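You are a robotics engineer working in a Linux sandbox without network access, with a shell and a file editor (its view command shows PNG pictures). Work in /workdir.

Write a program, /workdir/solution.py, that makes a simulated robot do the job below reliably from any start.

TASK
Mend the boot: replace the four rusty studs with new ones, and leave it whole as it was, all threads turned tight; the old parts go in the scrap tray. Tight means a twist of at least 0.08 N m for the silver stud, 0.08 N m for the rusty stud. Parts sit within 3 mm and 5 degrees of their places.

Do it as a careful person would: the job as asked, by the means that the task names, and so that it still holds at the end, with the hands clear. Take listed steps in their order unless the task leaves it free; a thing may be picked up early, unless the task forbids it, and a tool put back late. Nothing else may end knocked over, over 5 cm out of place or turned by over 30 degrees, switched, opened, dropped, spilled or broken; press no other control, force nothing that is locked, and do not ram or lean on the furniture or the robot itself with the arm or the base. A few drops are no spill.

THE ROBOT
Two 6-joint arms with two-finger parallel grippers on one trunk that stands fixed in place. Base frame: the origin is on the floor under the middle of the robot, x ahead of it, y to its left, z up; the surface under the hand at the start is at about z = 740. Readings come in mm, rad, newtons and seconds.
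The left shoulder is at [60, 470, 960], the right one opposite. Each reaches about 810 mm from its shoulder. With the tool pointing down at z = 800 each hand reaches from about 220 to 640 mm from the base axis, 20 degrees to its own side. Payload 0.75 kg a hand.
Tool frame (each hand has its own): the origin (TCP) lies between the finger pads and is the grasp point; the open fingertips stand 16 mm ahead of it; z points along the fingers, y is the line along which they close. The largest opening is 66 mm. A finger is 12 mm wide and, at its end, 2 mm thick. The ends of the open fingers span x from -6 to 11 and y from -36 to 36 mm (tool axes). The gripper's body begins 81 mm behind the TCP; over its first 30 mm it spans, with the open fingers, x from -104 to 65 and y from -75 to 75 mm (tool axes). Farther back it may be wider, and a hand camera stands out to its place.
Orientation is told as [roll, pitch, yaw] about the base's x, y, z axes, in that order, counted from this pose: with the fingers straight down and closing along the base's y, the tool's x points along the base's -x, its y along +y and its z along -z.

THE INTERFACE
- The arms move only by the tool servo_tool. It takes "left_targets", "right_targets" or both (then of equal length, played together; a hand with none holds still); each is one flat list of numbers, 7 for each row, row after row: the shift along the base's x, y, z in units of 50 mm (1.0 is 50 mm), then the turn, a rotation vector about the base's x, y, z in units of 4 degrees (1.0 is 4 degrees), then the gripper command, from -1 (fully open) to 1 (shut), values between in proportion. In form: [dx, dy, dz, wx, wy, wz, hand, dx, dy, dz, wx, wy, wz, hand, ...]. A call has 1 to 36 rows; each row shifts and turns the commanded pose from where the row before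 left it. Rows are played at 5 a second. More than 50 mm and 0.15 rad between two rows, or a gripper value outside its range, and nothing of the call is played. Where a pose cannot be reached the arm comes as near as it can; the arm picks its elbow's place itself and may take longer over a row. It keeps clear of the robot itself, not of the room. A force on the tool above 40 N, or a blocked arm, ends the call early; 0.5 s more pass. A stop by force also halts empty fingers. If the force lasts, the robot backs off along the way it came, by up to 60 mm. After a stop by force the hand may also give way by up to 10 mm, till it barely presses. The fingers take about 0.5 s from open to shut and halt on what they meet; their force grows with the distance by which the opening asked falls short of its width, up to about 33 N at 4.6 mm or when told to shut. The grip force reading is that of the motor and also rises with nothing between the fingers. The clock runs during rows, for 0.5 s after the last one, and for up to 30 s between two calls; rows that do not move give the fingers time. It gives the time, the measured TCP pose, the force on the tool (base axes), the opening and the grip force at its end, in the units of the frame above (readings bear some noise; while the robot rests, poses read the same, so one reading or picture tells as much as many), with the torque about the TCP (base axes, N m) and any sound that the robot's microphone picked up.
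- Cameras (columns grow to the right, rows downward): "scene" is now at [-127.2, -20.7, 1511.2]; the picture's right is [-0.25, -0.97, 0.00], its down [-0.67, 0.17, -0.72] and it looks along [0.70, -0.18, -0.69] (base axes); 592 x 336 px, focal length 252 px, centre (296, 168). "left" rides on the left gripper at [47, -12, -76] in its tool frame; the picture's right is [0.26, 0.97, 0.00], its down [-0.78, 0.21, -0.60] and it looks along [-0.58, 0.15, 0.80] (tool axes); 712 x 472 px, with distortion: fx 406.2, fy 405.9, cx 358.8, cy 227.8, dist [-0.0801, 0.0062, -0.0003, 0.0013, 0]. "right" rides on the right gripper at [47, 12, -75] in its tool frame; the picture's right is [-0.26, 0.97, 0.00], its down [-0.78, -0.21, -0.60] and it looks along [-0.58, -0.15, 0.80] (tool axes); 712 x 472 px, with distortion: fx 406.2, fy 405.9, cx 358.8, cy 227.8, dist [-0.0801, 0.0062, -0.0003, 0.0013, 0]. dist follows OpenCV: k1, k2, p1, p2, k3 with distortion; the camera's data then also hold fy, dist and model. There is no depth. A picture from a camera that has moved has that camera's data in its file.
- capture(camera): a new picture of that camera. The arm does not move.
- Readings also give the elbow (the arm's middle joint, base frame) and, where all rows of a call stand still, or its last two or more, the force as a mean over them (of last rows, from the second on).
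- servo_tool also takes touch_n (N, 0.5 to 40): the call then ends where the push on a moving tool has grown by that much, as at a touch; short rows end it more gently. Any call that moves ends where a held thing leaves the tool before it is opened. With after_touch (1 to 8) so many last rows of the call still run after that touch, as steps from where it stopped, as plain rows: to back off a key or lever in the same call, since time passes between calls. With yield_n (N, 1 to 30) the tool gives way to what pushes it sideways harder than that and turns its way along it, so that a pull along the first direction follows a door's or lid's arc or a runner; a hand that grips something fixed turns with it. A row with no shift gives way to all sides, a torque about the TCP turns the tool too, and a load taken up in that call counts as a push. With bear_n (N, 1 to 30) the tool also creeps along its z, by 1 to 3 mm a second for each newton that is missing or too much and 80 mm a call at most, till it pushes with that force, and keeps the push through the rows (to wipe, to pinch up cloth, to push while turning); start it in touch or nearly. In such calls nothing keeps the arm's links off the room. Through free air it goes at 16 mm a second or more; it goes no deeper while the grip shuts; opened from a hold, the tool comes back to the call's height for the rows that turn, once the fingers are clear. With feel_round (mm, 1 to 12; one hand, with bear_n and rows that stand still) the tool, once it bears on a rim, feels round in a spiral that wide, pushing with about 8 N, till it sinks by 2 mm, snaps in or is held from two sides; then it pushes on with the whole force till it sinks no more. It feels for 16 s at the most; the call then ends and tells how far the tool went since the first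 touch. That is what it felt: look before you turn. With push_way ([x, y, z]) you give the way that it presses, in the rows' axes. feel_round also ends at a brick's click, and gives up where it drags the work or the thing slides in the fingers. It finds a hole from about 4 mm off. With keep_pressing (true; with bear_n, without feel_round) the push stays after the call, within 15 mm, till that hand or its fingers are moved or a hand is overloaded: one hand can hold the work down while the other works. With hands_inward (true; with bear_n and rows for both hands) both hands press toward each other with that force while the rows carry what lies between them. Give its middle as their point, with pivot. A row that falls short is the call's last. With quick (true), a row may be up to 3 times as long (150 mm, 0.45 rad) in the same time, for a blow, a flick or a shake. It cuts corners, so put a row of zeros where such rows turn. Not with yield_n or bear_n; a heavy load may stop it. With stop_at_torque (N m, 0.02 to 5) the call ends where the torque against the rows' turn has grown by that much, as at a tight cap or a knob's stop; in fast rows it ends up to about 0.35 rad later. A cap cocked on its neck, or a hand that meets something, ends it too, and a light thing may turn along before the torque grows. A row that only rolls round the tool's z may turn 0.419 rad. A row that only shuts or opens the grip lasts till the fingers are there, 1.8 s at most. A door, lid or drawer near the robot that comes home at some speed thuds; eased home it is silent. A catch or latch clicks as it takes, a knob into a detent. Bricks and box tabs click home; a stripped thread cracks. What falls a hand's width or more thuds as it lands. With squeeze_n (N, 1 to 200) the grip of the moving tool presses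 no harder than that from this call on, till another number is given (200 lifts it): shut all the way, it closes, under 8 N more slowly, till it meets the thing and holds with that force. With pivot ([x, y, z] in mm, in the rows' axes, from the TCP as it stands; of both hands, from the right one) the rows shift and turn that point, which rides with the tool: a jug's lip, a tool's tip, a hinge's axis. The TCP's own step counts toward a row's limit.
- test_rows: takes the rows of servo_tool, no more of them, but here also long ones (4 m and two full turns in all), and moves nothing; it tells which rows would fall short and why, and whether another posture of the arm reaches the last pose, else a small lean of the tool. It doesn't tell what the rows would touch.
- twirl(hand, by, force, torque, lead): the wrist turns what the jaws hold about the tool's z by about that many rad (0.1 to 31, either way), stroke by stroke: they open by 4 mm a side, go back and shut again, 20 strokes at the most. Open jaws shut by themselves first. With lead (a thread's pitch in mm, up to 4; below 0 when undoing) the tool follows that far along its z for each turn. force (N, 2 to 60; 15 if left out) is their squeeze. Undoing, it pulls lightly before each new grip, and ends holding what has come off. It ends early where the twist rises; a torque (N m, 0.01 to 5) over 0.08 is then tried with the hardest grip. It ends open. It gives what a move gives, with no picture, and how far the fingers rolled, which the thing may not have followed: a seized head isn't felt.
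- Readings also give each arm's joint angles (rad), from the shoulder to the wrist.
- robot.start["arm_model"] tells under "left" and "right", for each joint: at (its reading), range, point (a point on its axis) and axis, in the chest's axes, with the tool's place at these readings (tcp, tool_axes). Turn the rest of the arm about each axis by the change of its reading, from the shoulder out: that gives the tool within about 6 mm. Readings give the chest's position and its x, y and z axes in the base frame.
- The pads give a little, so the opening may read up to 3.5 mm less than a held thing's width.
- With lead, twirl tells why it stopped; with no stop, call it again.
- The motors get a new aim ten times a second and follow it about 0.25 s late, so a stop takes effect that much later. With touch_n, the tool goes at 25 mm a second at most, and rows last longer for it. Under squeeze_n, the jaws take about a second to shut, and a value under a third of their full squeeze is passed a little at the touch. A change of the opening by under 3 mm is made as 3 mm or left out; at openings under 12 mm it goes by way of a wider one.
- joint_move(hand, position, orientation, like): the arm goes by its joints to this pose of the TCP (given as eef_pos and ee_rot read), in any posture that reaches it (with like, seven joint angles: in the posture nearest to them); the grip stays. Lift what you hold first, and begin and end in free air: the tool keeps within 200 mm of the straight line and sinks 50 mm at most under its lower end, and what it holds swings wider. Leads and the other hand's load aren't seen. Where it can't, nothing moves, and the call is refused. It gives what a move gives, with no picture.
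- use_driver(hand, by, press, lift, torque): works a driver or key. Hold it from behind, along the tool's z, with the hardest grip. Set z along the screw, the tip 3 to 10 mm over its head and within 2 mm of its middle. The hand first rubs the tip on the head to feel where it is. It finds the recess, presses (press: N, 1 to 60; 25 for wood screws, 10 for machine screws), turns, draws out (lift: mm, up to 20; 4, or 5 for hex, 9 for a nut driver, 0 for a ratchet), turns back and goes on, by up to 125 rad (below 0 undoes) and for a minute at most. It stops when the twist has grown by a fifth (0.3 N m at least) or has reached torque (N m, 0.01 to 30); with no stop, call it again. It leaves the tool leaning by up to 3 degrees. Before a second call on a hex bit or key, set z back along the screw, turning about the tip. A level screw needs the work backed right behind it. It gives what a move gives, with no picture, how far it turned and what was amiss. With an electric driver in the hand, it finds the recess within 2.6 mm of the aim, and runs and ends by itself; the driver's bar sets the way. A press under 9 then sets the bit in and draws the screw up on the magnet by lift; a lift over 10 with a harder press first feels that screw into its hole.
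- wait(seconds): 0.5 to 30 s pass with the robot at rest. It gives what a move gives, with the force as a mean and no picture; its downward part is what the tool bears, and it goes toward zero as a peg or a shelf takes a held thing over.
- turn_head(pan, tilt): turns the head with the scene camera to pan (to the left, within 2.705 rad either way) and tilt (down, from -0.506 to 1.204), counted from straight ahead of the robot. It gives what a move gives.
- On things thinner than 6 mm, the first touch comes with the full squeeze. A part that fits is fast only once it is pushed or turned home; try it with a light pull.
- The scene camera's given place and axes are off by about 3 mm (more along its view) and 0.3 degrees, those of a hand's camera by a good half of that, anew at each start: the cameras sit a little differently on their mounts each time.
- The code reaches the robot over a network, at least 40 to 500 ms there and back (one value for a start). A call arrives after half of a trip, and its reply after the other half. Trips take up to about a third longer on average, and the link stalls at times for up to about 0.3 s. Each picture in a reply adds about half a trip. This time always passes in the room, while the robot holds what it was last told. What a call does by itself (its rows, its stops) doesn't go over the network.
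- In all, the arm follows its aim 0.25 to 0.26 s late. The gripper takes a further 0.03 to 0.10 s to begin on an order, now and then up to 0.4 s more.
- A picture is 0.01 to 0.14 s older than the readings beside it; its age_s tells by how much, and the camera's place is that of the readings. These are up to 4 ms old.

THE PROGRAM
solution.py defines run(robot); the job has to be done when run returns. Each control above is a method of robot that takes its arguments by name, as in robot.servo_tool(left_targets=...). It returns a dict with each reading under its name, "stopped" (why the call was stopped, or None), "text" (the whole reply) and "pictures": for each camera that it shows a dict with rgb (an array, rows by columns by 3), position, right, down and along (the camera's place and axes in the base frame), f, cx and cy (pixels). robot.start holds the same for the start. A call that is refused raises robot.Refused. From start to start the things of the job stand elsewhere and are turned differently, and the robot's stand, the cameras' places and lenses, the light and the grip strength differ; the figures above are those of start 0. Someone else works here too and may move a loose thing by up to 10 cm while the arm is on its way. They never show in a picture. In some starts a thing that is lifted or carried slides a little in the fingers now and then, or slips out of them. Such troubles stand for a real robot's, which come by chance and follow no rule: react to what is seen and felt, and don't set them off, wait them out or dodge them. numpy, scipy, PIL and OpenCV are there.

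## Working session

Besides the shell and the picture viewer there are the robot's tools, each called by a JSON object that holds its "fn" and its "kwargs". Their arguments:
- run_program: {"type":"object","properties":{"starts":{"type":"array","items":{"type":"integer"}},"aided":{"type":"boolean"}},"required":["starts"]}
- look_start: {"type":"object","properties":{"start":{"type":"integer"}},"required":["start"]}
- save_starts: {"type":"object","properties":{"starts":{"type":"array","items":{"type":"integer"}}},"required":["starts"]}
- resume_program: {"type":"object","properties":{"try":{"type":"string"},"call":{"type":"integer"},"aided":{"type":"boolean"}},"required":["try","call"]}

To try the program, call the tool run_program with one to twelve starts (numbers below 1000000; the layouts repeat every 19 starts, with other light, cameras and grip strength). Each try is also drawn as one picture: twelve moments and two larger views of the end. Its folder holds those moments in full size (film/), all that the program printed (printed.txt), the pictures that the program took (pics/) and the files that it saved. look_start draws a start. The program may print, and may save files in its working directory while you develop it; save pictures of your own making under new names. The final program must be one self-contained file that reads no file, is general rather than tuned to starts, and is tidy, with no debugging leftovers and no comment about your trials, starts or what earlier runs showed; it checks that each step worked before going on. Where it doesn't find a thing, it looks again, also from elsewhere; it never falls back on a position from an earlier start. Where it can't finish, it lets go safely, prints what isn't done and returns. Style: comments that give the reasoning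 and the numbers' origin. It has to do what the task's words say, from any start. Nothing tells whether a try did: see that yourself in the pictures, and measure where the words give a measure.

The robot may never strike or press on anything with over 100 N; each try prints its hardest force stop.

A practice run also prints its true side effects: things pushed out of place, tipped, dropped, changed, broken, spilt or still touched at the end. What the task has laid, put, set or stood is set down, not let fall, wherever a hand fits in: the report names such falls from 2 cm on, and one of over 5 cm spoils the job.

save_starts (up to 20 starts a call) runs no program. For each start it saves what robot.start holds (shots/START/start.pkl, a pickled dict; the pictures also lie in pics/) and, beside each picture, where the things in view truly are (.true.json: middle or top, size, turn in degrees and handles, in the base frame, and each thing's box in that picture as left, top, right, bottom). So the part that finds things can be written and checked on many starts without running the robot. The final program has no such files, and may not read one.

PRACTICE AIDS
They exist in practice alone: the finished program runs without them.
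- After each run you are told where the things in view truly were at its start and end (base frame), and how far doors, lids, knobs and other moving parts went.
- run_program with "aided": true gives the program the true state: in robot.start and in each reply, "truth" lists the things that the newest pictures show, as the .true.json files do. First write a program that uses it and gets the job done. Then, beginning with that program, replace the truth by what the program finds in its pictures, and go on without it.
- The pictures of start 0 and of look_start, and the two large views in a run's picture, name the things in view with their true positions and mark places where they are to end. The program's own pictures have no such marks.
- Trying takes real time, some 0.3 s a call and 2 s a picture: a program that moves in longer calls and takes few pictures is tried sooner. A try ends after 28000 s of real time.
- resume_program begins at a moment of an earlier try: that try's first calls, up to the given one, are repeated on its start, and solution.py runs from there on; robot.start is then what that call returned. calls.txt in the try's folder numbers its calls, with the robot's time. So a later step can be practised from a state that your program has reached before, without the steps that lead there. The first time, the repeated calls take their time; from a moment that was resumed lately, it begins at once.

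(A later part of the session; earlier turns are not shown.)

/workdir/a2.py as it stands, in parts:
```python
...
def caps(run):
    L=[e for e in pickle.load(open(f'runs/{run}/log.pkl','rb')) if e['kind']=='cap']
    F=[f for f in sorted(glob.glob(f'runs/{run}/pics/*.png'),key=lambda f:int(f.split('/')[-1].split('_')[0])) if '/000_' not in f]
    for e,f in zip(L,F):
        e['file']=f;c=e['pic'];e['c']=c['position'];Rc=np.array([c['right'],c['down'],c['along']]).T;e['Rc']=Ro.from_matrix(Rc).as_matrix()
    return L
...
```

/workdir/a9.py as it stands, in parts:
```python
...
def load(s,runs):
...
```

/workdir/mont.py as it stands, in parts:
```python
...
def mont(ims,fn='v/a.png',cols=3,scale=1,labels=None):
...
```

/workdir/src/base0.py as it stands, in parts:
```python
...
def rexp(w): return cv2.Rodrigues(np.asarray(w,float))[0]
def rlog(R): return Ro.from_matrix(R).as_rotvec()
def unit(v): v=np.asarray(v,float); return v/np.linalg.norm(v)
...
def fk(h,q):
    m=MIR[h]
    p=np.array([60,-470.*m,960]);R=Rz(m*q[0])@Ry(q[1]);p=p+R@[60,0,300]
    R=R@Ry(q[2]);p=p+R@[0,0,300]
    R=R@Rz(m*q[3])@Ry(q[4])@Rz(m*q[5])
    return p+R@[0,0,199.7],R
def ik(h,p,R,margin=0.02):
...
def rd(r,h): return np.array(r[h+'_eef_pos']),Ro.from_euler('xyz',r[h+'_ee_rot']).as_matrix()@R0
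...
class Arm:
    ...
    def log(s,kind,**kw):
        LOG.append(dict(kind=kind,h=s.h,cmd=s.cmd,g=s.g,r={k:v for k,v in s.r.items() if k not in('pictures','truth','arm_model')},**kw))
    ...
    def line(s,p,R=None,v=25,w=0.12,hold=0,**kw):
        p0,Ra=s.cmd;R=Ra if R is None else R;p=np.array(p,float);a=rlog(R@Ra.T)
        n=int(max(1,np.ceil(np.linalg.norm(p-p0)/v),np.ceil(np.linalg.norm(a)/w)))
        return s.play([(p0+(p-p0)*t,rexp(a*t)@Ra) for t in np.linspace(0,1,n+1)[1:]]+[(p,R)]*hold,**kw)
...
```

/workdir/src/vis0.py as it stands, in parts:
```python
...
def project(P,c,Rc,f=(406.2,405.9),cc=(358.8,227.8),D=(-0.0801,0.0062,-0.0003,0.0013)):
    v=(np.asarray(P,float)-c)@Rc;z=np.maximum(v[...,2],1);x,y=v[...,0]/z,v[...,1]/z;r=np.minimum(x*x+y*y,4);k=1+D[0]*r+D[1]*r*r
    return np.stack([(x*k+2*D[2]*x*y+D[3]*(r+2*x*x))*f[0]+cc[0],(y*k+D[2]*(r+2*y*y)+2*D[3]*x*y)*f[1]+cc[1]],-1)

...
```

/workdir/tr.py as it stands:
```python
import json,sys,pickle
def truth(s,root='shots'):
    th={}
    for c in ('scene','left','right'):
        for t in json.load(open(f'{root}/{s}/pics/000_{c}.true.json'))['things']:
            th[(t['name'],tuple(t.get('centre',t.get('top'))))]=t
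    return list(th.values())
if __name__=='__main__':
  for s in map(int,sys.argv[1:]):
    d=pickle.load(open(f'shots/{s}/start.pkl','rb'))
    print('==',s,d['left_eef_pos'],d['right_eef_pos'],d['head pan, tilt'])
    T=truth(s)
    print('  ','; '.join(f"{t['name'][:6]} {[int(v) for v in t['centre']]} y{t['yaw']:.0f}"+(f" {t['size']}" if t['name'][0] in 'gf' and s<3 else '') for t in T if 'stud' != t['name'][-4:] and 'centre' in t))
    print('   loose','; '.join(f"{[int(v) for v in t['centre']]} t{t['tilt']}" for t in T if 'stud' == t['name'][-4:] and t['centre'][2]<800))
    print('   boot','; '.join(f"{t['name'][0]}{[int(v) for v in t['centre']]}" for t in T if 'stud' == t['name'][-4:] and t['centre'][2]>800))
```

View /workdir/v/a.png

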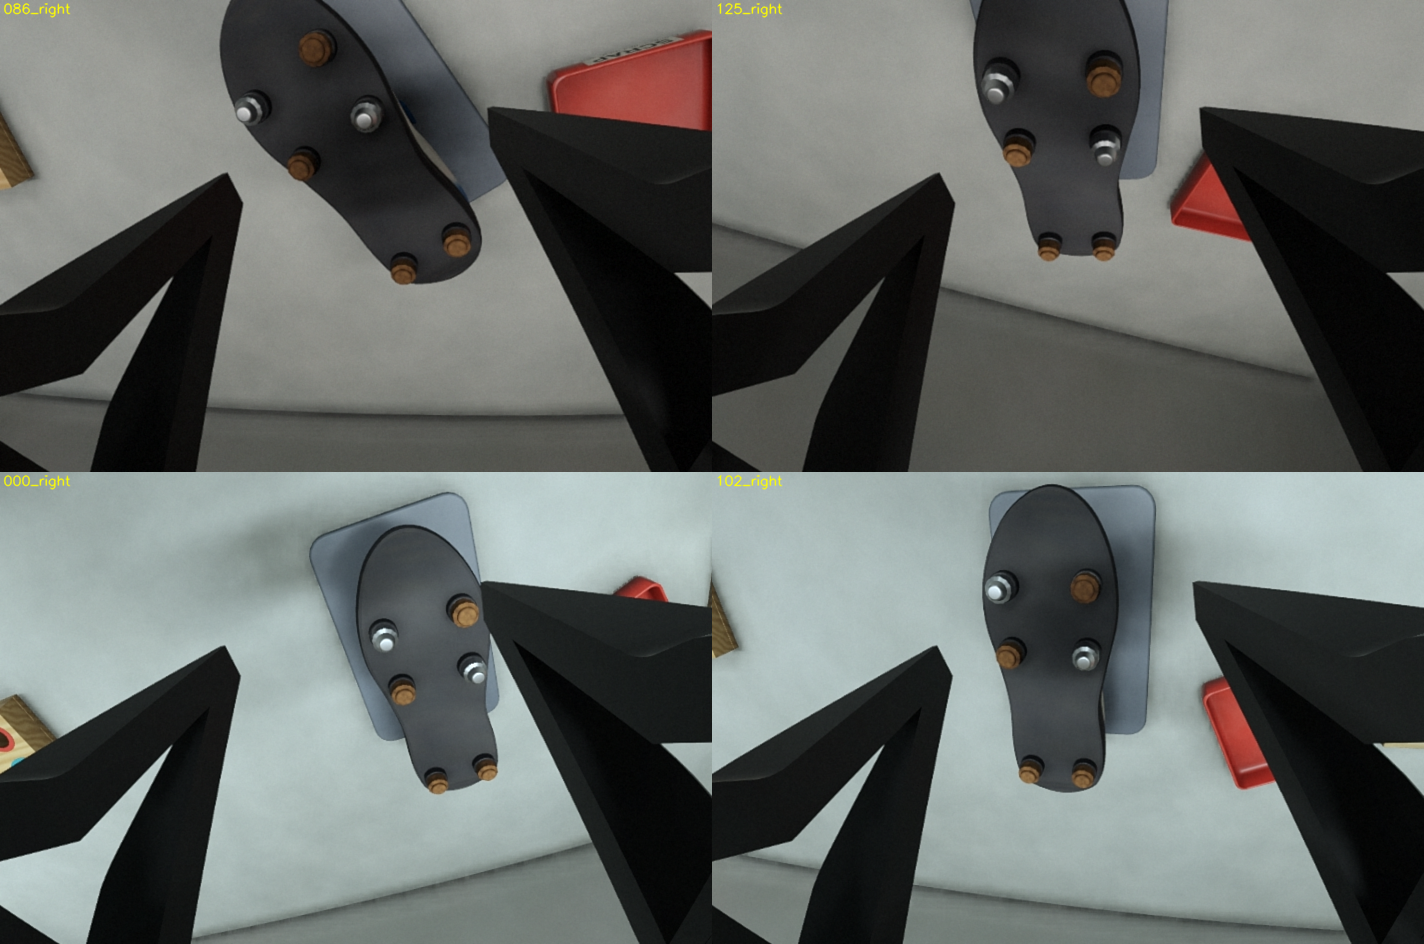

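```bash
cd /workdir; cat > b1.py <<'E'
from a2 import *
ims=[]
for s in (2,8):
  for e in caps(f'007_start{s}'):
    if e['h']!='right': continue
    im=cv2.imread(e['file']);f=cv2.GaussianBlur(im.astype(np.float32),(0,0),1);b,g,r=f[...,0],f[...,1],f[...,2]
    m=(r>1.25*g)&(g>1.3*b)&(r>40)&(g>.45*r)
    n,lab,st,ce=cv2.connectedComponentsWithStats(m.astype(np.uint8))
    for k in range(1,n):
        x,y=ce[k].astype(int)
        if 150<st[k,4]<2500 and 40<x<670 and 40<y<430:
            u=cv2.undistortPoints(ce[k][None,None],K,D)[0,0];d=unit(e['Rc']@np.r_[u,1]);dist=(871-e['c'][2])/d[2]
            ims.append((np.degrees(np.arccos(-d[2])),dist,im[y-36:y+36,x-36:x+36][::-1,::-1],f"{s}_{e['file'][-13:-10]}"))
ims.sort(key=lambda k:-k[0]+k[1]*.25)
print([(int(a),int(b)) for a,b,_,_ in ims[:12]])
mont([np.clip(i[2]*1.7,0,255).astype(np.uint8) for i in ims[:12]],cols=4,scale=5,labels=[f'{i[3]} {i[0]:.0f} {i[1]:.0f}' for i in ims[:12]])
E
python b1.py
```

```text
[(53, 216), (53, 217), (46, 197), (54, 230), (53, 226), (56, 243), (36, 166), (58, 254), (57, 254), (60, 272), (65, 293), (47, 226)]
```

View /workdir/v/a.png

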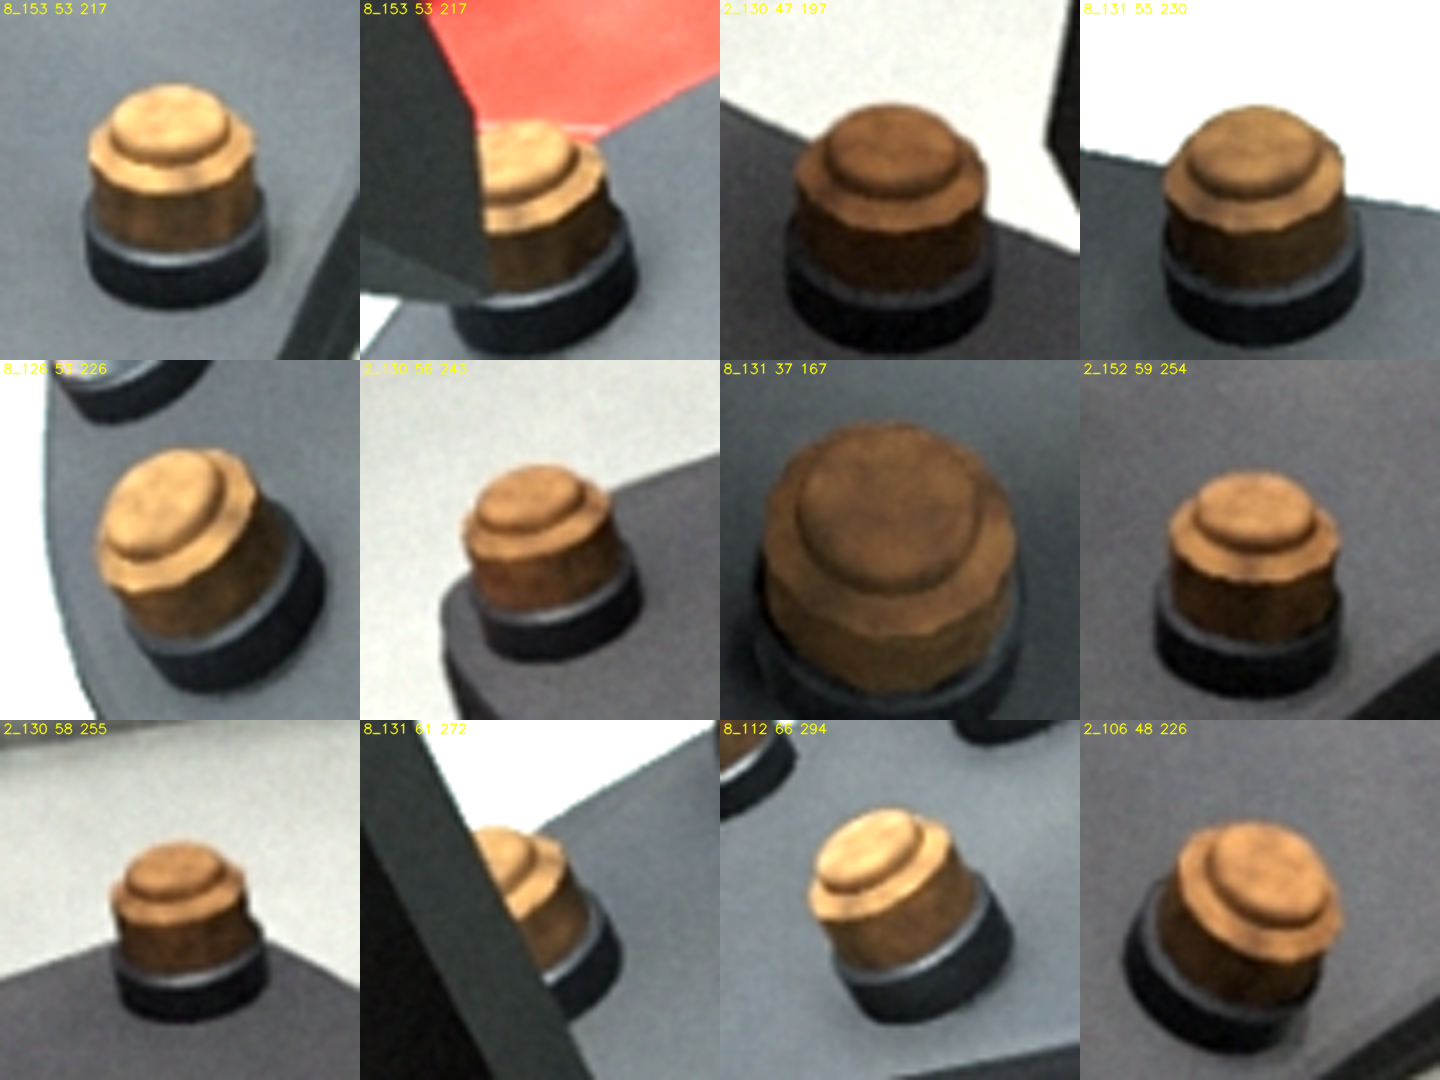

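```bash
cd /workdir; cat > b2.py <<'E'
from a2 import *
def jac(h,q):
    p,R=fk(h,q);J=[]
    for i in range(6):
        d=np.zeros(6);d[i]=1e-5;p2,R2=fk(h,q+d);J.append(np.r_[(p2-p)/1000,rlog(R2@R.T)]/1e-5)
    return np.array(J)
for run in ('007_start2','007_start8','007_start6','009_start1','009_start2'):
  L=pickle.load(open(f'runs/{run}/log.pkl','rb'))
  for h in('left','right'):
    Q,T,E=[],[],[]
    for e in L:
        if e['kind']!='servo' or e['h']!=h: continue
        r=e['r']
        if r['stopped']: break
        q=ik(h,*rd(r,h),-.1);qc=ik(h,*e['cmd'],-.1)
        if q is None or qc is None or q[2]<.75: continue
        Q.append(q);E.append((q-qc)*1000);T.append(jac(h,q)@np.r_[r[h+'_wrist_force'],r[h+'_wrist_torque']])
    if len(Q)<10: continue
    Q,T,E=map(np.array,(Q,T,E));print(run,h,len(Q))
    zr=np.sin(Q[:,1]+Q[:,2])*np.cos(Q[:,4])+np.cos(Q[:,1]+Q[:,2])*np.sin(Q[:,4])*np.cos(Q[:,3])
    G=[0*zr+1,.5*np.sin(Q[:,1]+.2)+.4*np.sin(Q[:,1]+Q[:,2])+.1*zr,.75*np.sin(Q[:,1]+Q[:,2])+.25*zr,np.sin(Q[:,3])*np.sin(Q[:,4]),zr,0*zr+1]
    for j in range(6):
        A=np.c_[G[j],T[:,j]];c=np.linalg.lstsq(A,E[:,j],rcond=None)[0];print('  ',j,c,'sd %.1f -> %.1f'%(E[:,j].std(),(E[:,j]-A@c).std()),'Tsd %.2f'%T[:,j].std(),end='')
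        if j%3==2: print()
d=pickle.load(open('shots/2/start.pkl','rb'));print(d['arm_model']['right']);print({k:type(v) for k,v in d['pictures']['right'].items()})
print({(str(pickle.load(open(f'shots/{s}/start.pkl','rb'))['chest position'])) for s in range(39)})
E
python b2.py
```

```text
007_start2 left 42
   0 [0.43 0.26] sd 2.4 -> 2.4 Tsd 0.27   1 [26.59  6.97] sd 11.9 -> 11.5 Tsd 0.66   2 [7.21 3.74] sd 6.6 -> 4.4 Tsd 1.34
   3 [-16.93  12.45] sd 4.2 -> 3.5 Tsd 0.11   4 [ 8.27 -1.31] sd 4.6 -> 4.4 Tsd 0.89   5 [ 0.4  36.47] sd 5.1 -> 4.9 Tsd 0.04
007_start2 right 45
   0 [-0.16 -0.89] sd 3.3 -> 3.3 Tsd 0.25   1 [22.37  5.04] sd 9.5 -> 10.0 Tsd 0.52   2 [13.63  5.49] sd 8.6 -> 4.8 Tsd 1.30
   3 [-16.82  -4.45] sd 4.8 -> 3.7 Tsd 0.11   4 [-2.05 -1.68] sd 5.9 -> 5.8 Tsd 0.83   5 [ 0.11 21.94] sd 5.1 -> 5.1 Tsd 0.03
007_start8 left 43
   0 [-0.23  0.79] sd 3.1 -> 3.0 Tsd 0.27   1 [20.17  6.39] sd 11.9 -> 11.1 Tsd 0.84   2 [7.91 5.31] sd 8.5 -> 4.9 Tsd 1.29
   3 [-23.06   5.48] sd 5.9 -> 5.0 Tsd 0.10   4 [10.22 -3.03] sd 5.7 -> 4.9 Tsd 0.81   5 [ 0.12 45.55] sd 6.2 -> 6.0 Tsd 0.03
007_start8 right 45
   0 [-0.68  0.79] sd 4.2 -> 4.2 Tsd 0.25   1 [19.73  3.11] sd 8.6 -> 9.1 Tsd 0.51   2 [12.52  5.71] sd 8.5 -> 3.7 Tsd 1.36
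   3 [-6.7  11.28] sd 5.6 -> 5.0 Tsd 0.13   4 [ 1.81 -1.67] sd 4.0 -> 3.7 Tsd 0.79   5 [ -0.95 -54.31] sd 6.8 -> 6.7 Tsd 0.03
007_start6 left 42
   0 [-0.57 -0.86] sd 2.8 -> 2.8 Tsd 0.27   1 [25.92  3.51] sd 11.6 -> 12.2 Tsd 0.70   2 [12.06  4.73] sd 10.1 -> 6.8 Tsd 1.53
   3 [-20.11  14.98] sd 4.5 -> 3.6 Tsd 0.09   4 [10.72 -0.21] sd 7.2 -> 6.6 Tsd 1.02   5 [0.01 8.19] sd 5.2 -> 5.2 Tsd 0.03
007_start6 right 44
   0 [-2.02  0.54] sd 4.7 -> 4.7 Tsd 0.27   1 [20.32  5.07] sd 9.2 -> 9.8 Tsd 0.50   2 [9.99 5.88] sd 9.3 -> 5.9 Tsd 1.25
   3 [-2.7   6.68] sd 5.5 -> 5.2 Tsd 0.13   4 [ 2.73 -2.75] sd 7.7 -> 7.4 Tsd 0.76   5 [-0.32 12.93] sd 7.0 -> 7.0 Tsd 0.03
009_start1 left 26
   0 [-0.84  1.02] sd 2.3 -> 2.3 Tsd 0.39   1 [ 40.89 -21.91] sd 16.1 -> 10.3 Tsd 0.60   2 [11.91  5.33] sd 14.3 -> 8.7 Tsd 2.11
   3 [-31.92 -17.85] sd 5.0 -> 4.2 Tsd 0.10   4 [10.32 -2.14] sd 7.7 -> 5.8 Tsd 1.63   5 [  1.72 -29.19] sd 6.9 -> 6.9 Tsd 0.02
009_start2 left 30
   0 [0.67 0.78] sd 2.4 -> 2.3 Tsd 0.34   1 [28.79  3.04] sd 13.6 -> 14.2 Tsd 0.61   2 [10.56  2.35] sd 8.2 -> 7.3 Tsd 1.61
   3 [-16.78   3.05] sd 5.6 -> 4.9 Tsd 0.13   4 [12.83  0.1 ] sd 5.9 -> 4.8 Tsd 1.33   5 [  1.05 -35.76] sd 6.2 -> 6.2 Tsd 0.03
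{'at': [0.51574, -0.04276, 0.0, 1.49016, 0.00157, 1.71042, 0.51295], 'range': [[-3.05433, 3.05433], [-1.81514, 1.22173], [0.0, 0.0], [0.03491, 3.10669], [-3.05433, 3.05433], [-1.8326, 2.19911], [-3.05433, 3.05433]], 'point': [[60.0, -470.0, -48.1], [60.0, -470.0, 0.0], [60.0, -470.0, 0.0], [100.6, -447.0, 302.3], [273.2, -349.1, 326.9], [359.6, -300.2, 339.2], [358.0, -300.9, 234.5]], 'axis': [[0.0, 0.0, 1.0], [-0.4931, 0.87, 0.0], [0.0, 0.0, 0.0], [-0.4931, 0.87, 0.0], [0.8633, 0.4894, 0.1232], [-0.4933, 0.8699, 0.0016], [-0.0148, -0.0065, -0.9999]], 'slides': [False, False, False, False, False, False, False], 'tcp': [356.7, -301.5, 139.5], 'tool_axes': [[-0.9999, -0.0022, 0.014], [-0.0023, 1.0, -0.0064], [-0.014, -0.0065, -0.9999]]}
{'position': <class 'numpy.ndarray'>, 'right': <class 'numpy.ndarray'>, 'down': <class 'numpy.ndarray'>, 'along': <class 'numpy.ndarray'>, 'f': <class 'float'>, 'cx': <class 'float'>, 'cy': <class 'float'>, 'fy': <class 'float'>, 'dist': <class 'numpy.ndarray'>, 'model': <class 'str'>, 'age_s': <class 'float'>, 'rgb': <class 'numpy.ndarray'>}
{'[-0.2, 0.0, 960.0]', '[-0.2, 0.1, 959.8]', '[0.0, -0.0, 960.0]', '[0.0, -0.3, 959.9]', '[-0.1, -0.1, 960.0]', '[0.1, 0.1, 960.0]', '[0.1, -0.0, 960.1]', '[0.1, -0.1, 960.0]', '[0.2, -0.1, 960.1]', '[0.1, 0.0, 960.0]', '[0.0, -0.1, 959.9]', '[0.0, -0.1, 960.0]', '[0.1, 0.0, 959.9]', '[-0.1, 0.1, 959.8]', '[0.0, 0.0, 959.9]', '[-0.0, 0.0, 960.0]', '[-0.2, 0.1, 960.1]', '[-0.1, 0.1, 960.0]', '[0.1, -0.2, 959.9]', '[0.1, -0.1, 959.9]', '[0.1, -0.1, 960.2]', '[0.0, 0.1, 960.2]', '[-0.1, -0.1, 959.9]', '[0.0, 0.1, 960.1]', '[-0.1, 0.0, 960.0]', '[0.0, -0.1, 960.1]', '[-0.3, -0.1, 959.9]', '[0.1, 0.1, 959.9]', '[0.1, -0.0, 960.0]', '[0.0, 0.2, 959.9]', '[0.1, -0.1, 960.1]', '[-0.0, -0.1, 960.1]'}
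```

```bash
cd /workdir; cat > b3.py <<'E'
from a2 import *
ims=[]
for h,pts in(('right',[(232,188),(492,125)]),('left',[(228,128),(485,190)])):
  for s in (0,3,5):
    im=cv2.imread(f'shots/{s}/pics/000_{h}.png')
    for x,y in pts: ims.append((255*(im[y-50:y+70,x-60:x+60]/255.)**.55).astype(np.uint8))
mont(ims,cols=6,scale=2.2)
for h in('left','right'):
  M=[]
  for s in range(39):
    d=pickle.load(open(f'shots/{s}/start.pkl','rb'));p,R=rd(d,h);c=d['pictures'][h]
    M.append(np.r_[(c['position']-p)@R,rlog(R.T@np.array([c['right'],c['down'],c['along']]).T)])
  M=np.array(M);print(h,M.mean(0).round(4).tolist(),M.std(0).round(4).tolist())
E
python b3.py
```

```text
left [47.2952, -11.9862, -74.7006, -0.5441, -0.4186, 1.2642] [0.1514, 0.1615, 0.1616, 0.0013, 0.001, 0.001]
right [47.1451, 13.3511, -76.7419, -0.4487, -0.5822, 1.7591] [0.1426, 0.1828, 0.136, 0.0013, 0.0014, 0.0009]
```

View /workdir/v/a.png

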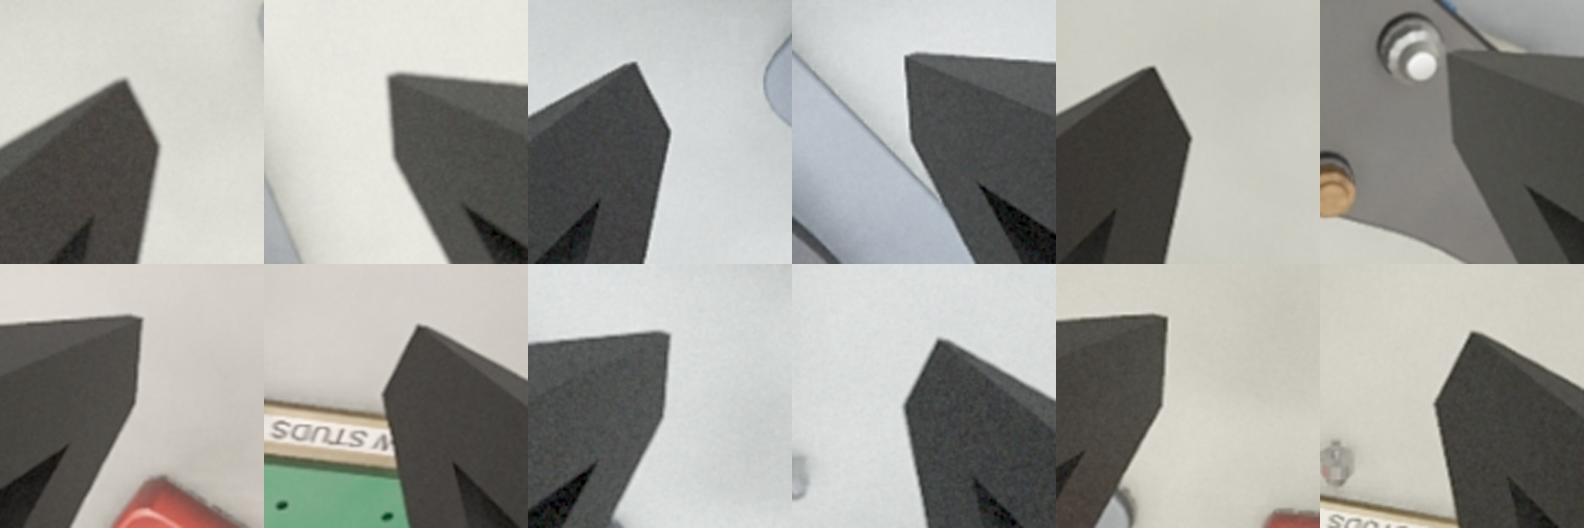

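```bash
cd /workdir; cat > b4.py <<'E'
from a2 import *
exec(open('src/vis0.py').read())
NOM={'left':([47.3,-12,-74.7],[-0.5441,-0.4186,1.2642]),'right':([47.3,12,-74.7],[-0.4487,-0.5822,1.7591])}
def outline(g):
    x0,x1,s0,s1,t0,ts,z=g;S=[]
    for s in(-1,1):
        S+=[([x1+s1*3,s*(33+t0+ts*3),z-3],[x1+s1*25,s*(33+t0+ts*25),z-25],s),([x0+1,s*33,z],[x1-1,s*33,z],s),([x0-s0*35,s*33,z-35],[x0-s0*2,s*33,z-2],s)]
    return S
t=np.linspace(0,1,16)[:,None]
def pts(g,c,Rc):
    U,N=[],[]
    for a,b,s in outline(g):
        u=project(np.array(a)+t*(np.array(b)-a),c,Rc);d=unit(u[-1]-u[0]);U.append(u);N.append(0*u+np.array([d[1],-d[0]])*s)
    return np.concatenate(U),np.concatenate(N)
g0=np.array([-2.5,7.5,.21,.28,2,.365,16]);data=[]
for h in NOM:
  c0,Rc=np.array(NOM[h][0]),rexp(NOM[h][1])
  for s in range(39):
    im=cv2.imread(f'shots/{s}/pics/000_{h}.png').astype(np.float32).mean(2);im=cv2.GaussianBlur(im,(0,0),1);x=np.zeros(3)
    for w in(22,5):
        U,N=pts(g0,c0+x,Rc);o=np.arange(-w,w,.1);pr=cv2.remap(im,(U[:,None]+N[:,None]*o[:,None]).astype(np.float32),None,cv2.INTER_CUBIC)
        d=ni.gaussian_filter1d(pr,4,axis=1,order=1)/(pr.min(1,keepdims=True)*0+1)*10;k=d.argmax(1);E=U+N*o[k,None];ok=d.max(1)>10
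        r=least_squares(lambda x:((pts(g0,c0+x,Rc)[0]-E)*N).sum(1)[ok],x,loss='cauchy');x=r.x
    if ok.mean()>.95: data.append((h,s,c0,Rc,E,N,x))
print(len(data))
for h in NOM: X=np.array([d[-1] for d in data if d[0]==h]);print(h,X.mean(0),X.std(0))
D_=data[::2]
def res(y):
    g=np.r_[y[:6],16];X=y[6:].reshape(-1,6)
    return np.r_[np.concatenate([((pts(g,d[2]+x[:3],rexp(x[3:]*.01)@d[3])[0]-d[4])*d[5]).sum(1) for d,x in zip(D_,X)]),(X/[1,1,1,.2,.2,.2]).ravel()]
from scipy.sparse import lil_matrix
n=len(D_);S=lil_matrix((n*102,6+6*n));S[:,:6]=1
for i in range(n): S[i*96:(i+1)*96,6+6*i:12+6*i]=1;S[n*96+6*i:n*96+6*i+6,6+6*i:12+6*i]=1
r=least_squares(res,np.r_[g0[:6],np.concatenate([np.r_[d[-1],0,0,0] for d in D_])],jac_sparsity=S,loss='soft_l1',f_scale=.5,max_nfev=40,x_scale='jac')
print(r.x[:6].round(3).tolist(),np.median(abs(r.fun[:n*96])));X=r.x[6:].reshape(-1,6)
for h in NOM: m=np.array([d[0]==h for d in D_]);print(h,X[m].mean(0),X[m].std(0))
print(np.median(r.fun[:n*96].reshape(n,6,16)[:n//2-2],0)[:,::3])
E
time python b4.py
```

```text
12
left [-1.81  0.16 -1.  ] [1.17 0.82 0.83]
right [-1.44 -0.59  0.49] [1.28 1.11 2.1 ]
[-0.202, 10.303, 0.196, 0.231, -3.151, 0.313] 0.18631296856674118
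left [ 0.18  0.3  -1.72  0.69 -0.14 -0.31] [1.14 0.61 0.16 0.24 0.12 0.25]
right [-0.06 -1.69  0.73 -0.94  0.07  0.26] [1.34 0.93 2.4  0.3  0.04 0.17]
[[-0.22 -0.29  0.15 -0.03  0.26 -0.2 ]
 [-0.27 -0.47 -0.26 -0.15 -0.04  0.07]
 [-5.09  0.97  1.36  1.28  0.45 -0.43]
 [-0.26  0.03 -0.06  0.17  0.2   0.23]
 [ 0.38  0.09 -0.1   0.11  0.13 -0.06]
 [-0.05 -0.05  0.06  0.05 -0.05  0.14]]
real	0m6.954s
user	0m6.893s
sys	0m0.140s
```

```bash
cd /workdir; cat > b5.py <<'E'
exec(open('b4.py').read().split('for h in NOM:')[0])
ims=[]
for h in NOM:
    im=(255*(cv2.imread(f'shots/3/pics/000_{h}.png')/255.)**.55).astype(np.uint8)
    U,N=pts(g0,np.array(NOM[h][0]),rexp(NOM[h][1]))
    for u,n in zip(U,N): cv2.line(im,tuple(np.rint(u).astype(int)),tuple(np.rint(u+5*n).astype(int)),(0,0,255))
    ims.append(im[80:400,80:660])
mont(ims,cols=1,scale=1.8)
E
python b5.py
```

```text
(no output)
```

View /workdir/v/a.png

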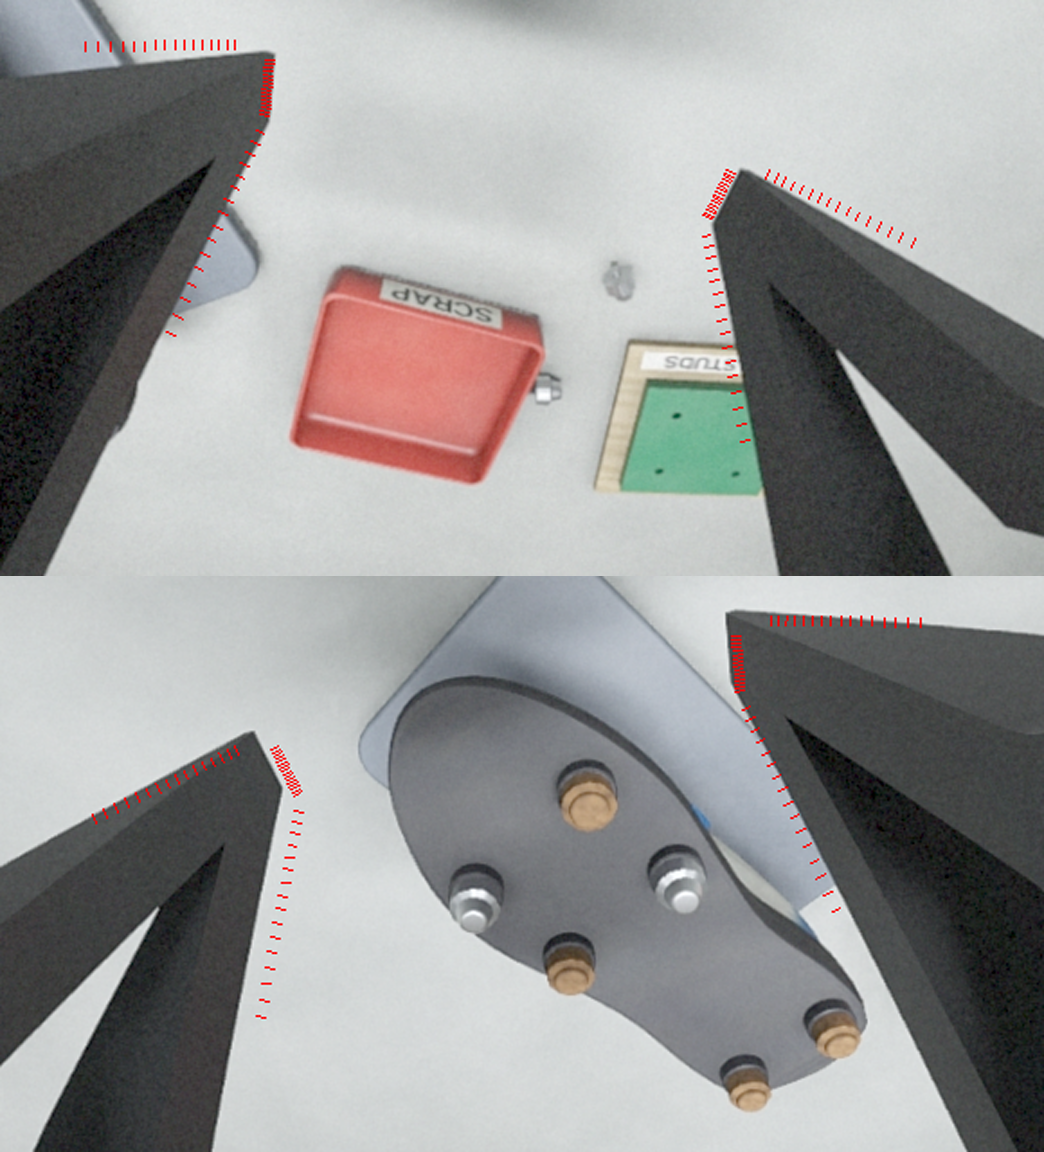

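```bash
cd /workdir; cat > b4.py <<'E'
from a2 import *
exec(open('src/vis0.py').read())
NOM={'left':([47.3,-12,-74.7],[-0.5441,-0.4186,1.2642]),'right':([47.3,12,-74.7],[-0.4487,-0.5822,1.7591])}
def outline(g):
    x0,x1,s0,s1,t0,ts,hw=g;S=[];z=16
    for s in(-1,1):
        S+=[([x1+s1*25,s*(hw+t0+ts*25),z-25],[x1+s1*2,s*(hw+t0+ts*2),z-2],s),([6,s*hw,z],[-1,s*hw,z],s),([x0-s0*2,s*hw,z-2],[x0-s0*35,s*hw,z-35],s)]
    return S
t=np.linspace(0,1,16)[:,None]
def pts(g,c,Rc):
    U,N=[],[]
    for a,b,s in outline(g):
        u=project(np.array(a)+t*(np.array(b)-a),c,Rc);d=unit(u[-1]-u[0]);U.append(u);N.append(0*u-np.array([d[1],-d[0]])*s)
    return np.concatenate(U),np.concatenate(N)
g0=np.array([-2.5,7.5,.21,.2,1,.33,33])
for rep in range(2):
 data=[]
 for h in NOM:
  c0,Rc=np.array(NOM[h][0]),rexp(NOM[h][1])
  for s in range(39):
    im=cv2.imread(f'shots/{s}/pics/000_{h}.png').astype(np.float32).mean(2);im=cv2.GaussianBlur(im,(0,0),1);x=np.zeros(3)
    for w in(22,8):
        U,N=pts(g0,c0+x,Rc);o=np.arange(-w,w,.1);pr=cv2.remap(im,(U[:,None]+N[:,None]*o[:,None]).astype(np.float32),None,cv2.INTER_CUBIC)
        d=ni.gaussian_filter1d(pr,6,axis=1,order=1)*10;k=d.argmax(1);E=U+N*o[k,None];ok=d.max(1)>10
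        r=least_squares(lambda x:((pts(g0,c0+x,Rc)[0]-E)*N).sum(1)[ok],x,loss='cauchy');x=r.x
    if ok.mean()>.95: data.append((h,s,c0,Rc,E,N,x))
 print(len(data))
 for h in NOM: X=np.array([d[-1] for d in data if d[0]==h]);print(h,X.mean(0),X.std(0))
 def inner(g,d):
    f=lambda x:np.r_[((pts(g,d[2]+x[:3],rexp(x[3:]*.01)@d[3])[0]-d[4])*d[5]).sum(1),x/[1,1,1,.2,.2,.2]]
    x=np.r_[d[-1],0,0,0];f0=f(x);J=np.array([f(x+e*.01)-f0 for e in np.eye(6)]).T*100;w=np.ones(len(f0))
    for _ in range(3): dx=-np.linalg.lstsq(J*w[:,None],f0*w,rcond=None)[0];r=f0+J@dx;w=1/np.sqrt(1+r*r);w[-6:]=1
    return r*w,x+dx
 r=least_squares(lambda g:np.concatenate([inner(g,d)[0] for d in data]),g0,diff_step=1e-3,max_nfev=8);g0=r.x
 print(g0.round(3).tolist(),np.median(abs(r.fun)));X=np.array([inner(g0,d)[1] for d in data])
 for h in NOM: m=np.array([d[0]==h for d in data]);print(h,X[m].mean(0),X[m].std(0))
print(np.median(r.fun.reshape(len(data),-1)[:,:96].reshape(-1,6,16)[m],0)[:,::3])
E
time python b4.py
```

```text
71
left [-1.44 -0.38 -1.77] [1.58 1.05 1.84]
right [-2.03  0.14 -0.29] [1.31 0.92 1.7 ]
[-0.541, 9.039, 0.211, 0.216, 1.961, 0.376, 32.602] 0.17503475885868408
left [ 0.16 -0.1  -0.39  0.16  0.02 -0.05] [1.52 0.96 1.75 0.09 0.06 0.12]
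right [-0.4  -0.12  1.02 -0.17  0.02  0.06] [1.28 0.86 1.63 0.1  0.05 0.12]
74
left [ 0.17 -0.26 -0.52] [1.56 1.03 1.81]
right [-0.34 -0.01  0.86] [1.43 0.93 1.66]
[-0.557, 9.045, 0.211, 0.213, 2.034, 0.388, 32.607] 0.18345734178917616
left [ 0.13 -0.09 -0.39  0.17  0.02 -0.06] [1.52 0.96 1.74 0.09 0.05 0.12]
right [-0.37 -0.16  0.93 -0.18  0.02  0.08] [1.39 0.88 1.59 0.09 0.05 0.12]
[[-0.04 -0.02 -0.01  0.02  0.02 -0.02]
 [-0.    0.05  0.01  0.04  0.05  0.65]
 [-0.08 -0.11  0.01 -0.    0.1   0.1 ]
 [ 0.13  0.13  0.09  0.08  0.07  0.06]
 [-0.44 -0.49 -0.53 -0.56 -0.59 -0.19]
 [-0.49  0.56  0.89  0.96  0.98  0.99]]
real	0m32.504s
user	0m33.949s
sys	0m0.112s
```

```bash
cd /workdir; python a9.py | grep -A1 -E '^[0-9] '; cat >> b4.py <<'E'
for d,x in zip(data,X):
    if d[1] in(1,2,6,8): print(d[0],d[1],d[-1],x)
E
sed -i 's/^g0=.*/g0=np.array([-0.557, 9.045, 0.211, 0.213, 2.034, 0.388, 32.607])/; s/for rep in range(2)/for rep in range(1)/' b4.py; python b4.py | tail -8
```

```text
2 [ 0.52  0.03 -0.29 -1.85 -3.6  -0.37] [-1.29 -0.43 -1.41] [-14.61  -1.06  -1.25]
 n 44 median px 0.5899765737828484
--
8 [-1.05 -0.1  -0.01  2.72  1.54  0.35] [-0.3   0.91 -1.07] [ 3.75 -0.27  0.87]
 n 46 median px 0.3822481859008102
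1 [ 1.8   0.47 -0.4  -5.41 -0.27 -3.3 ] [-1.75 -1.82 -2.35] [-0.92 -2.36  0.13]
 n 24 median px 0.35409034950628826
left 1 [-1.92 -1.1  -0.58] [-1.84 -0.81 -0.46  0.13 -0.09  0.22]
left 2 [-0.22  0.05  0.52] [-0.24  0.17  0.52  0.05  0.04  0.1 ]
left 6 [ 1.09 -0.97 -0.36] [ 0.95 -0.76 -0.27  0.23  0.05 -0.12]
left 8 [-0.2   1.02 -0.15] [-0.25  1.11 -0.04  0.15 -0.   -0.16]
right 1 [-2.08 -0.13  1.69] [-2.06 -0.37  1.74 -0.17 -0.04 -0.08]
right 2 [1.27 0.44 0.2 ] [ 1.21  0.26  0.31 -0.19  0.01  0.06]
right 6 [ 0.3   0.45 -0.66] [ 0.27  0.33 -0.63 -0.09  0.03 -0.01]
right 8 [ 1.86  1.85 -1.05] [ 1.76  1.57 -0.86 -0.11  0.06 -0.12]
```

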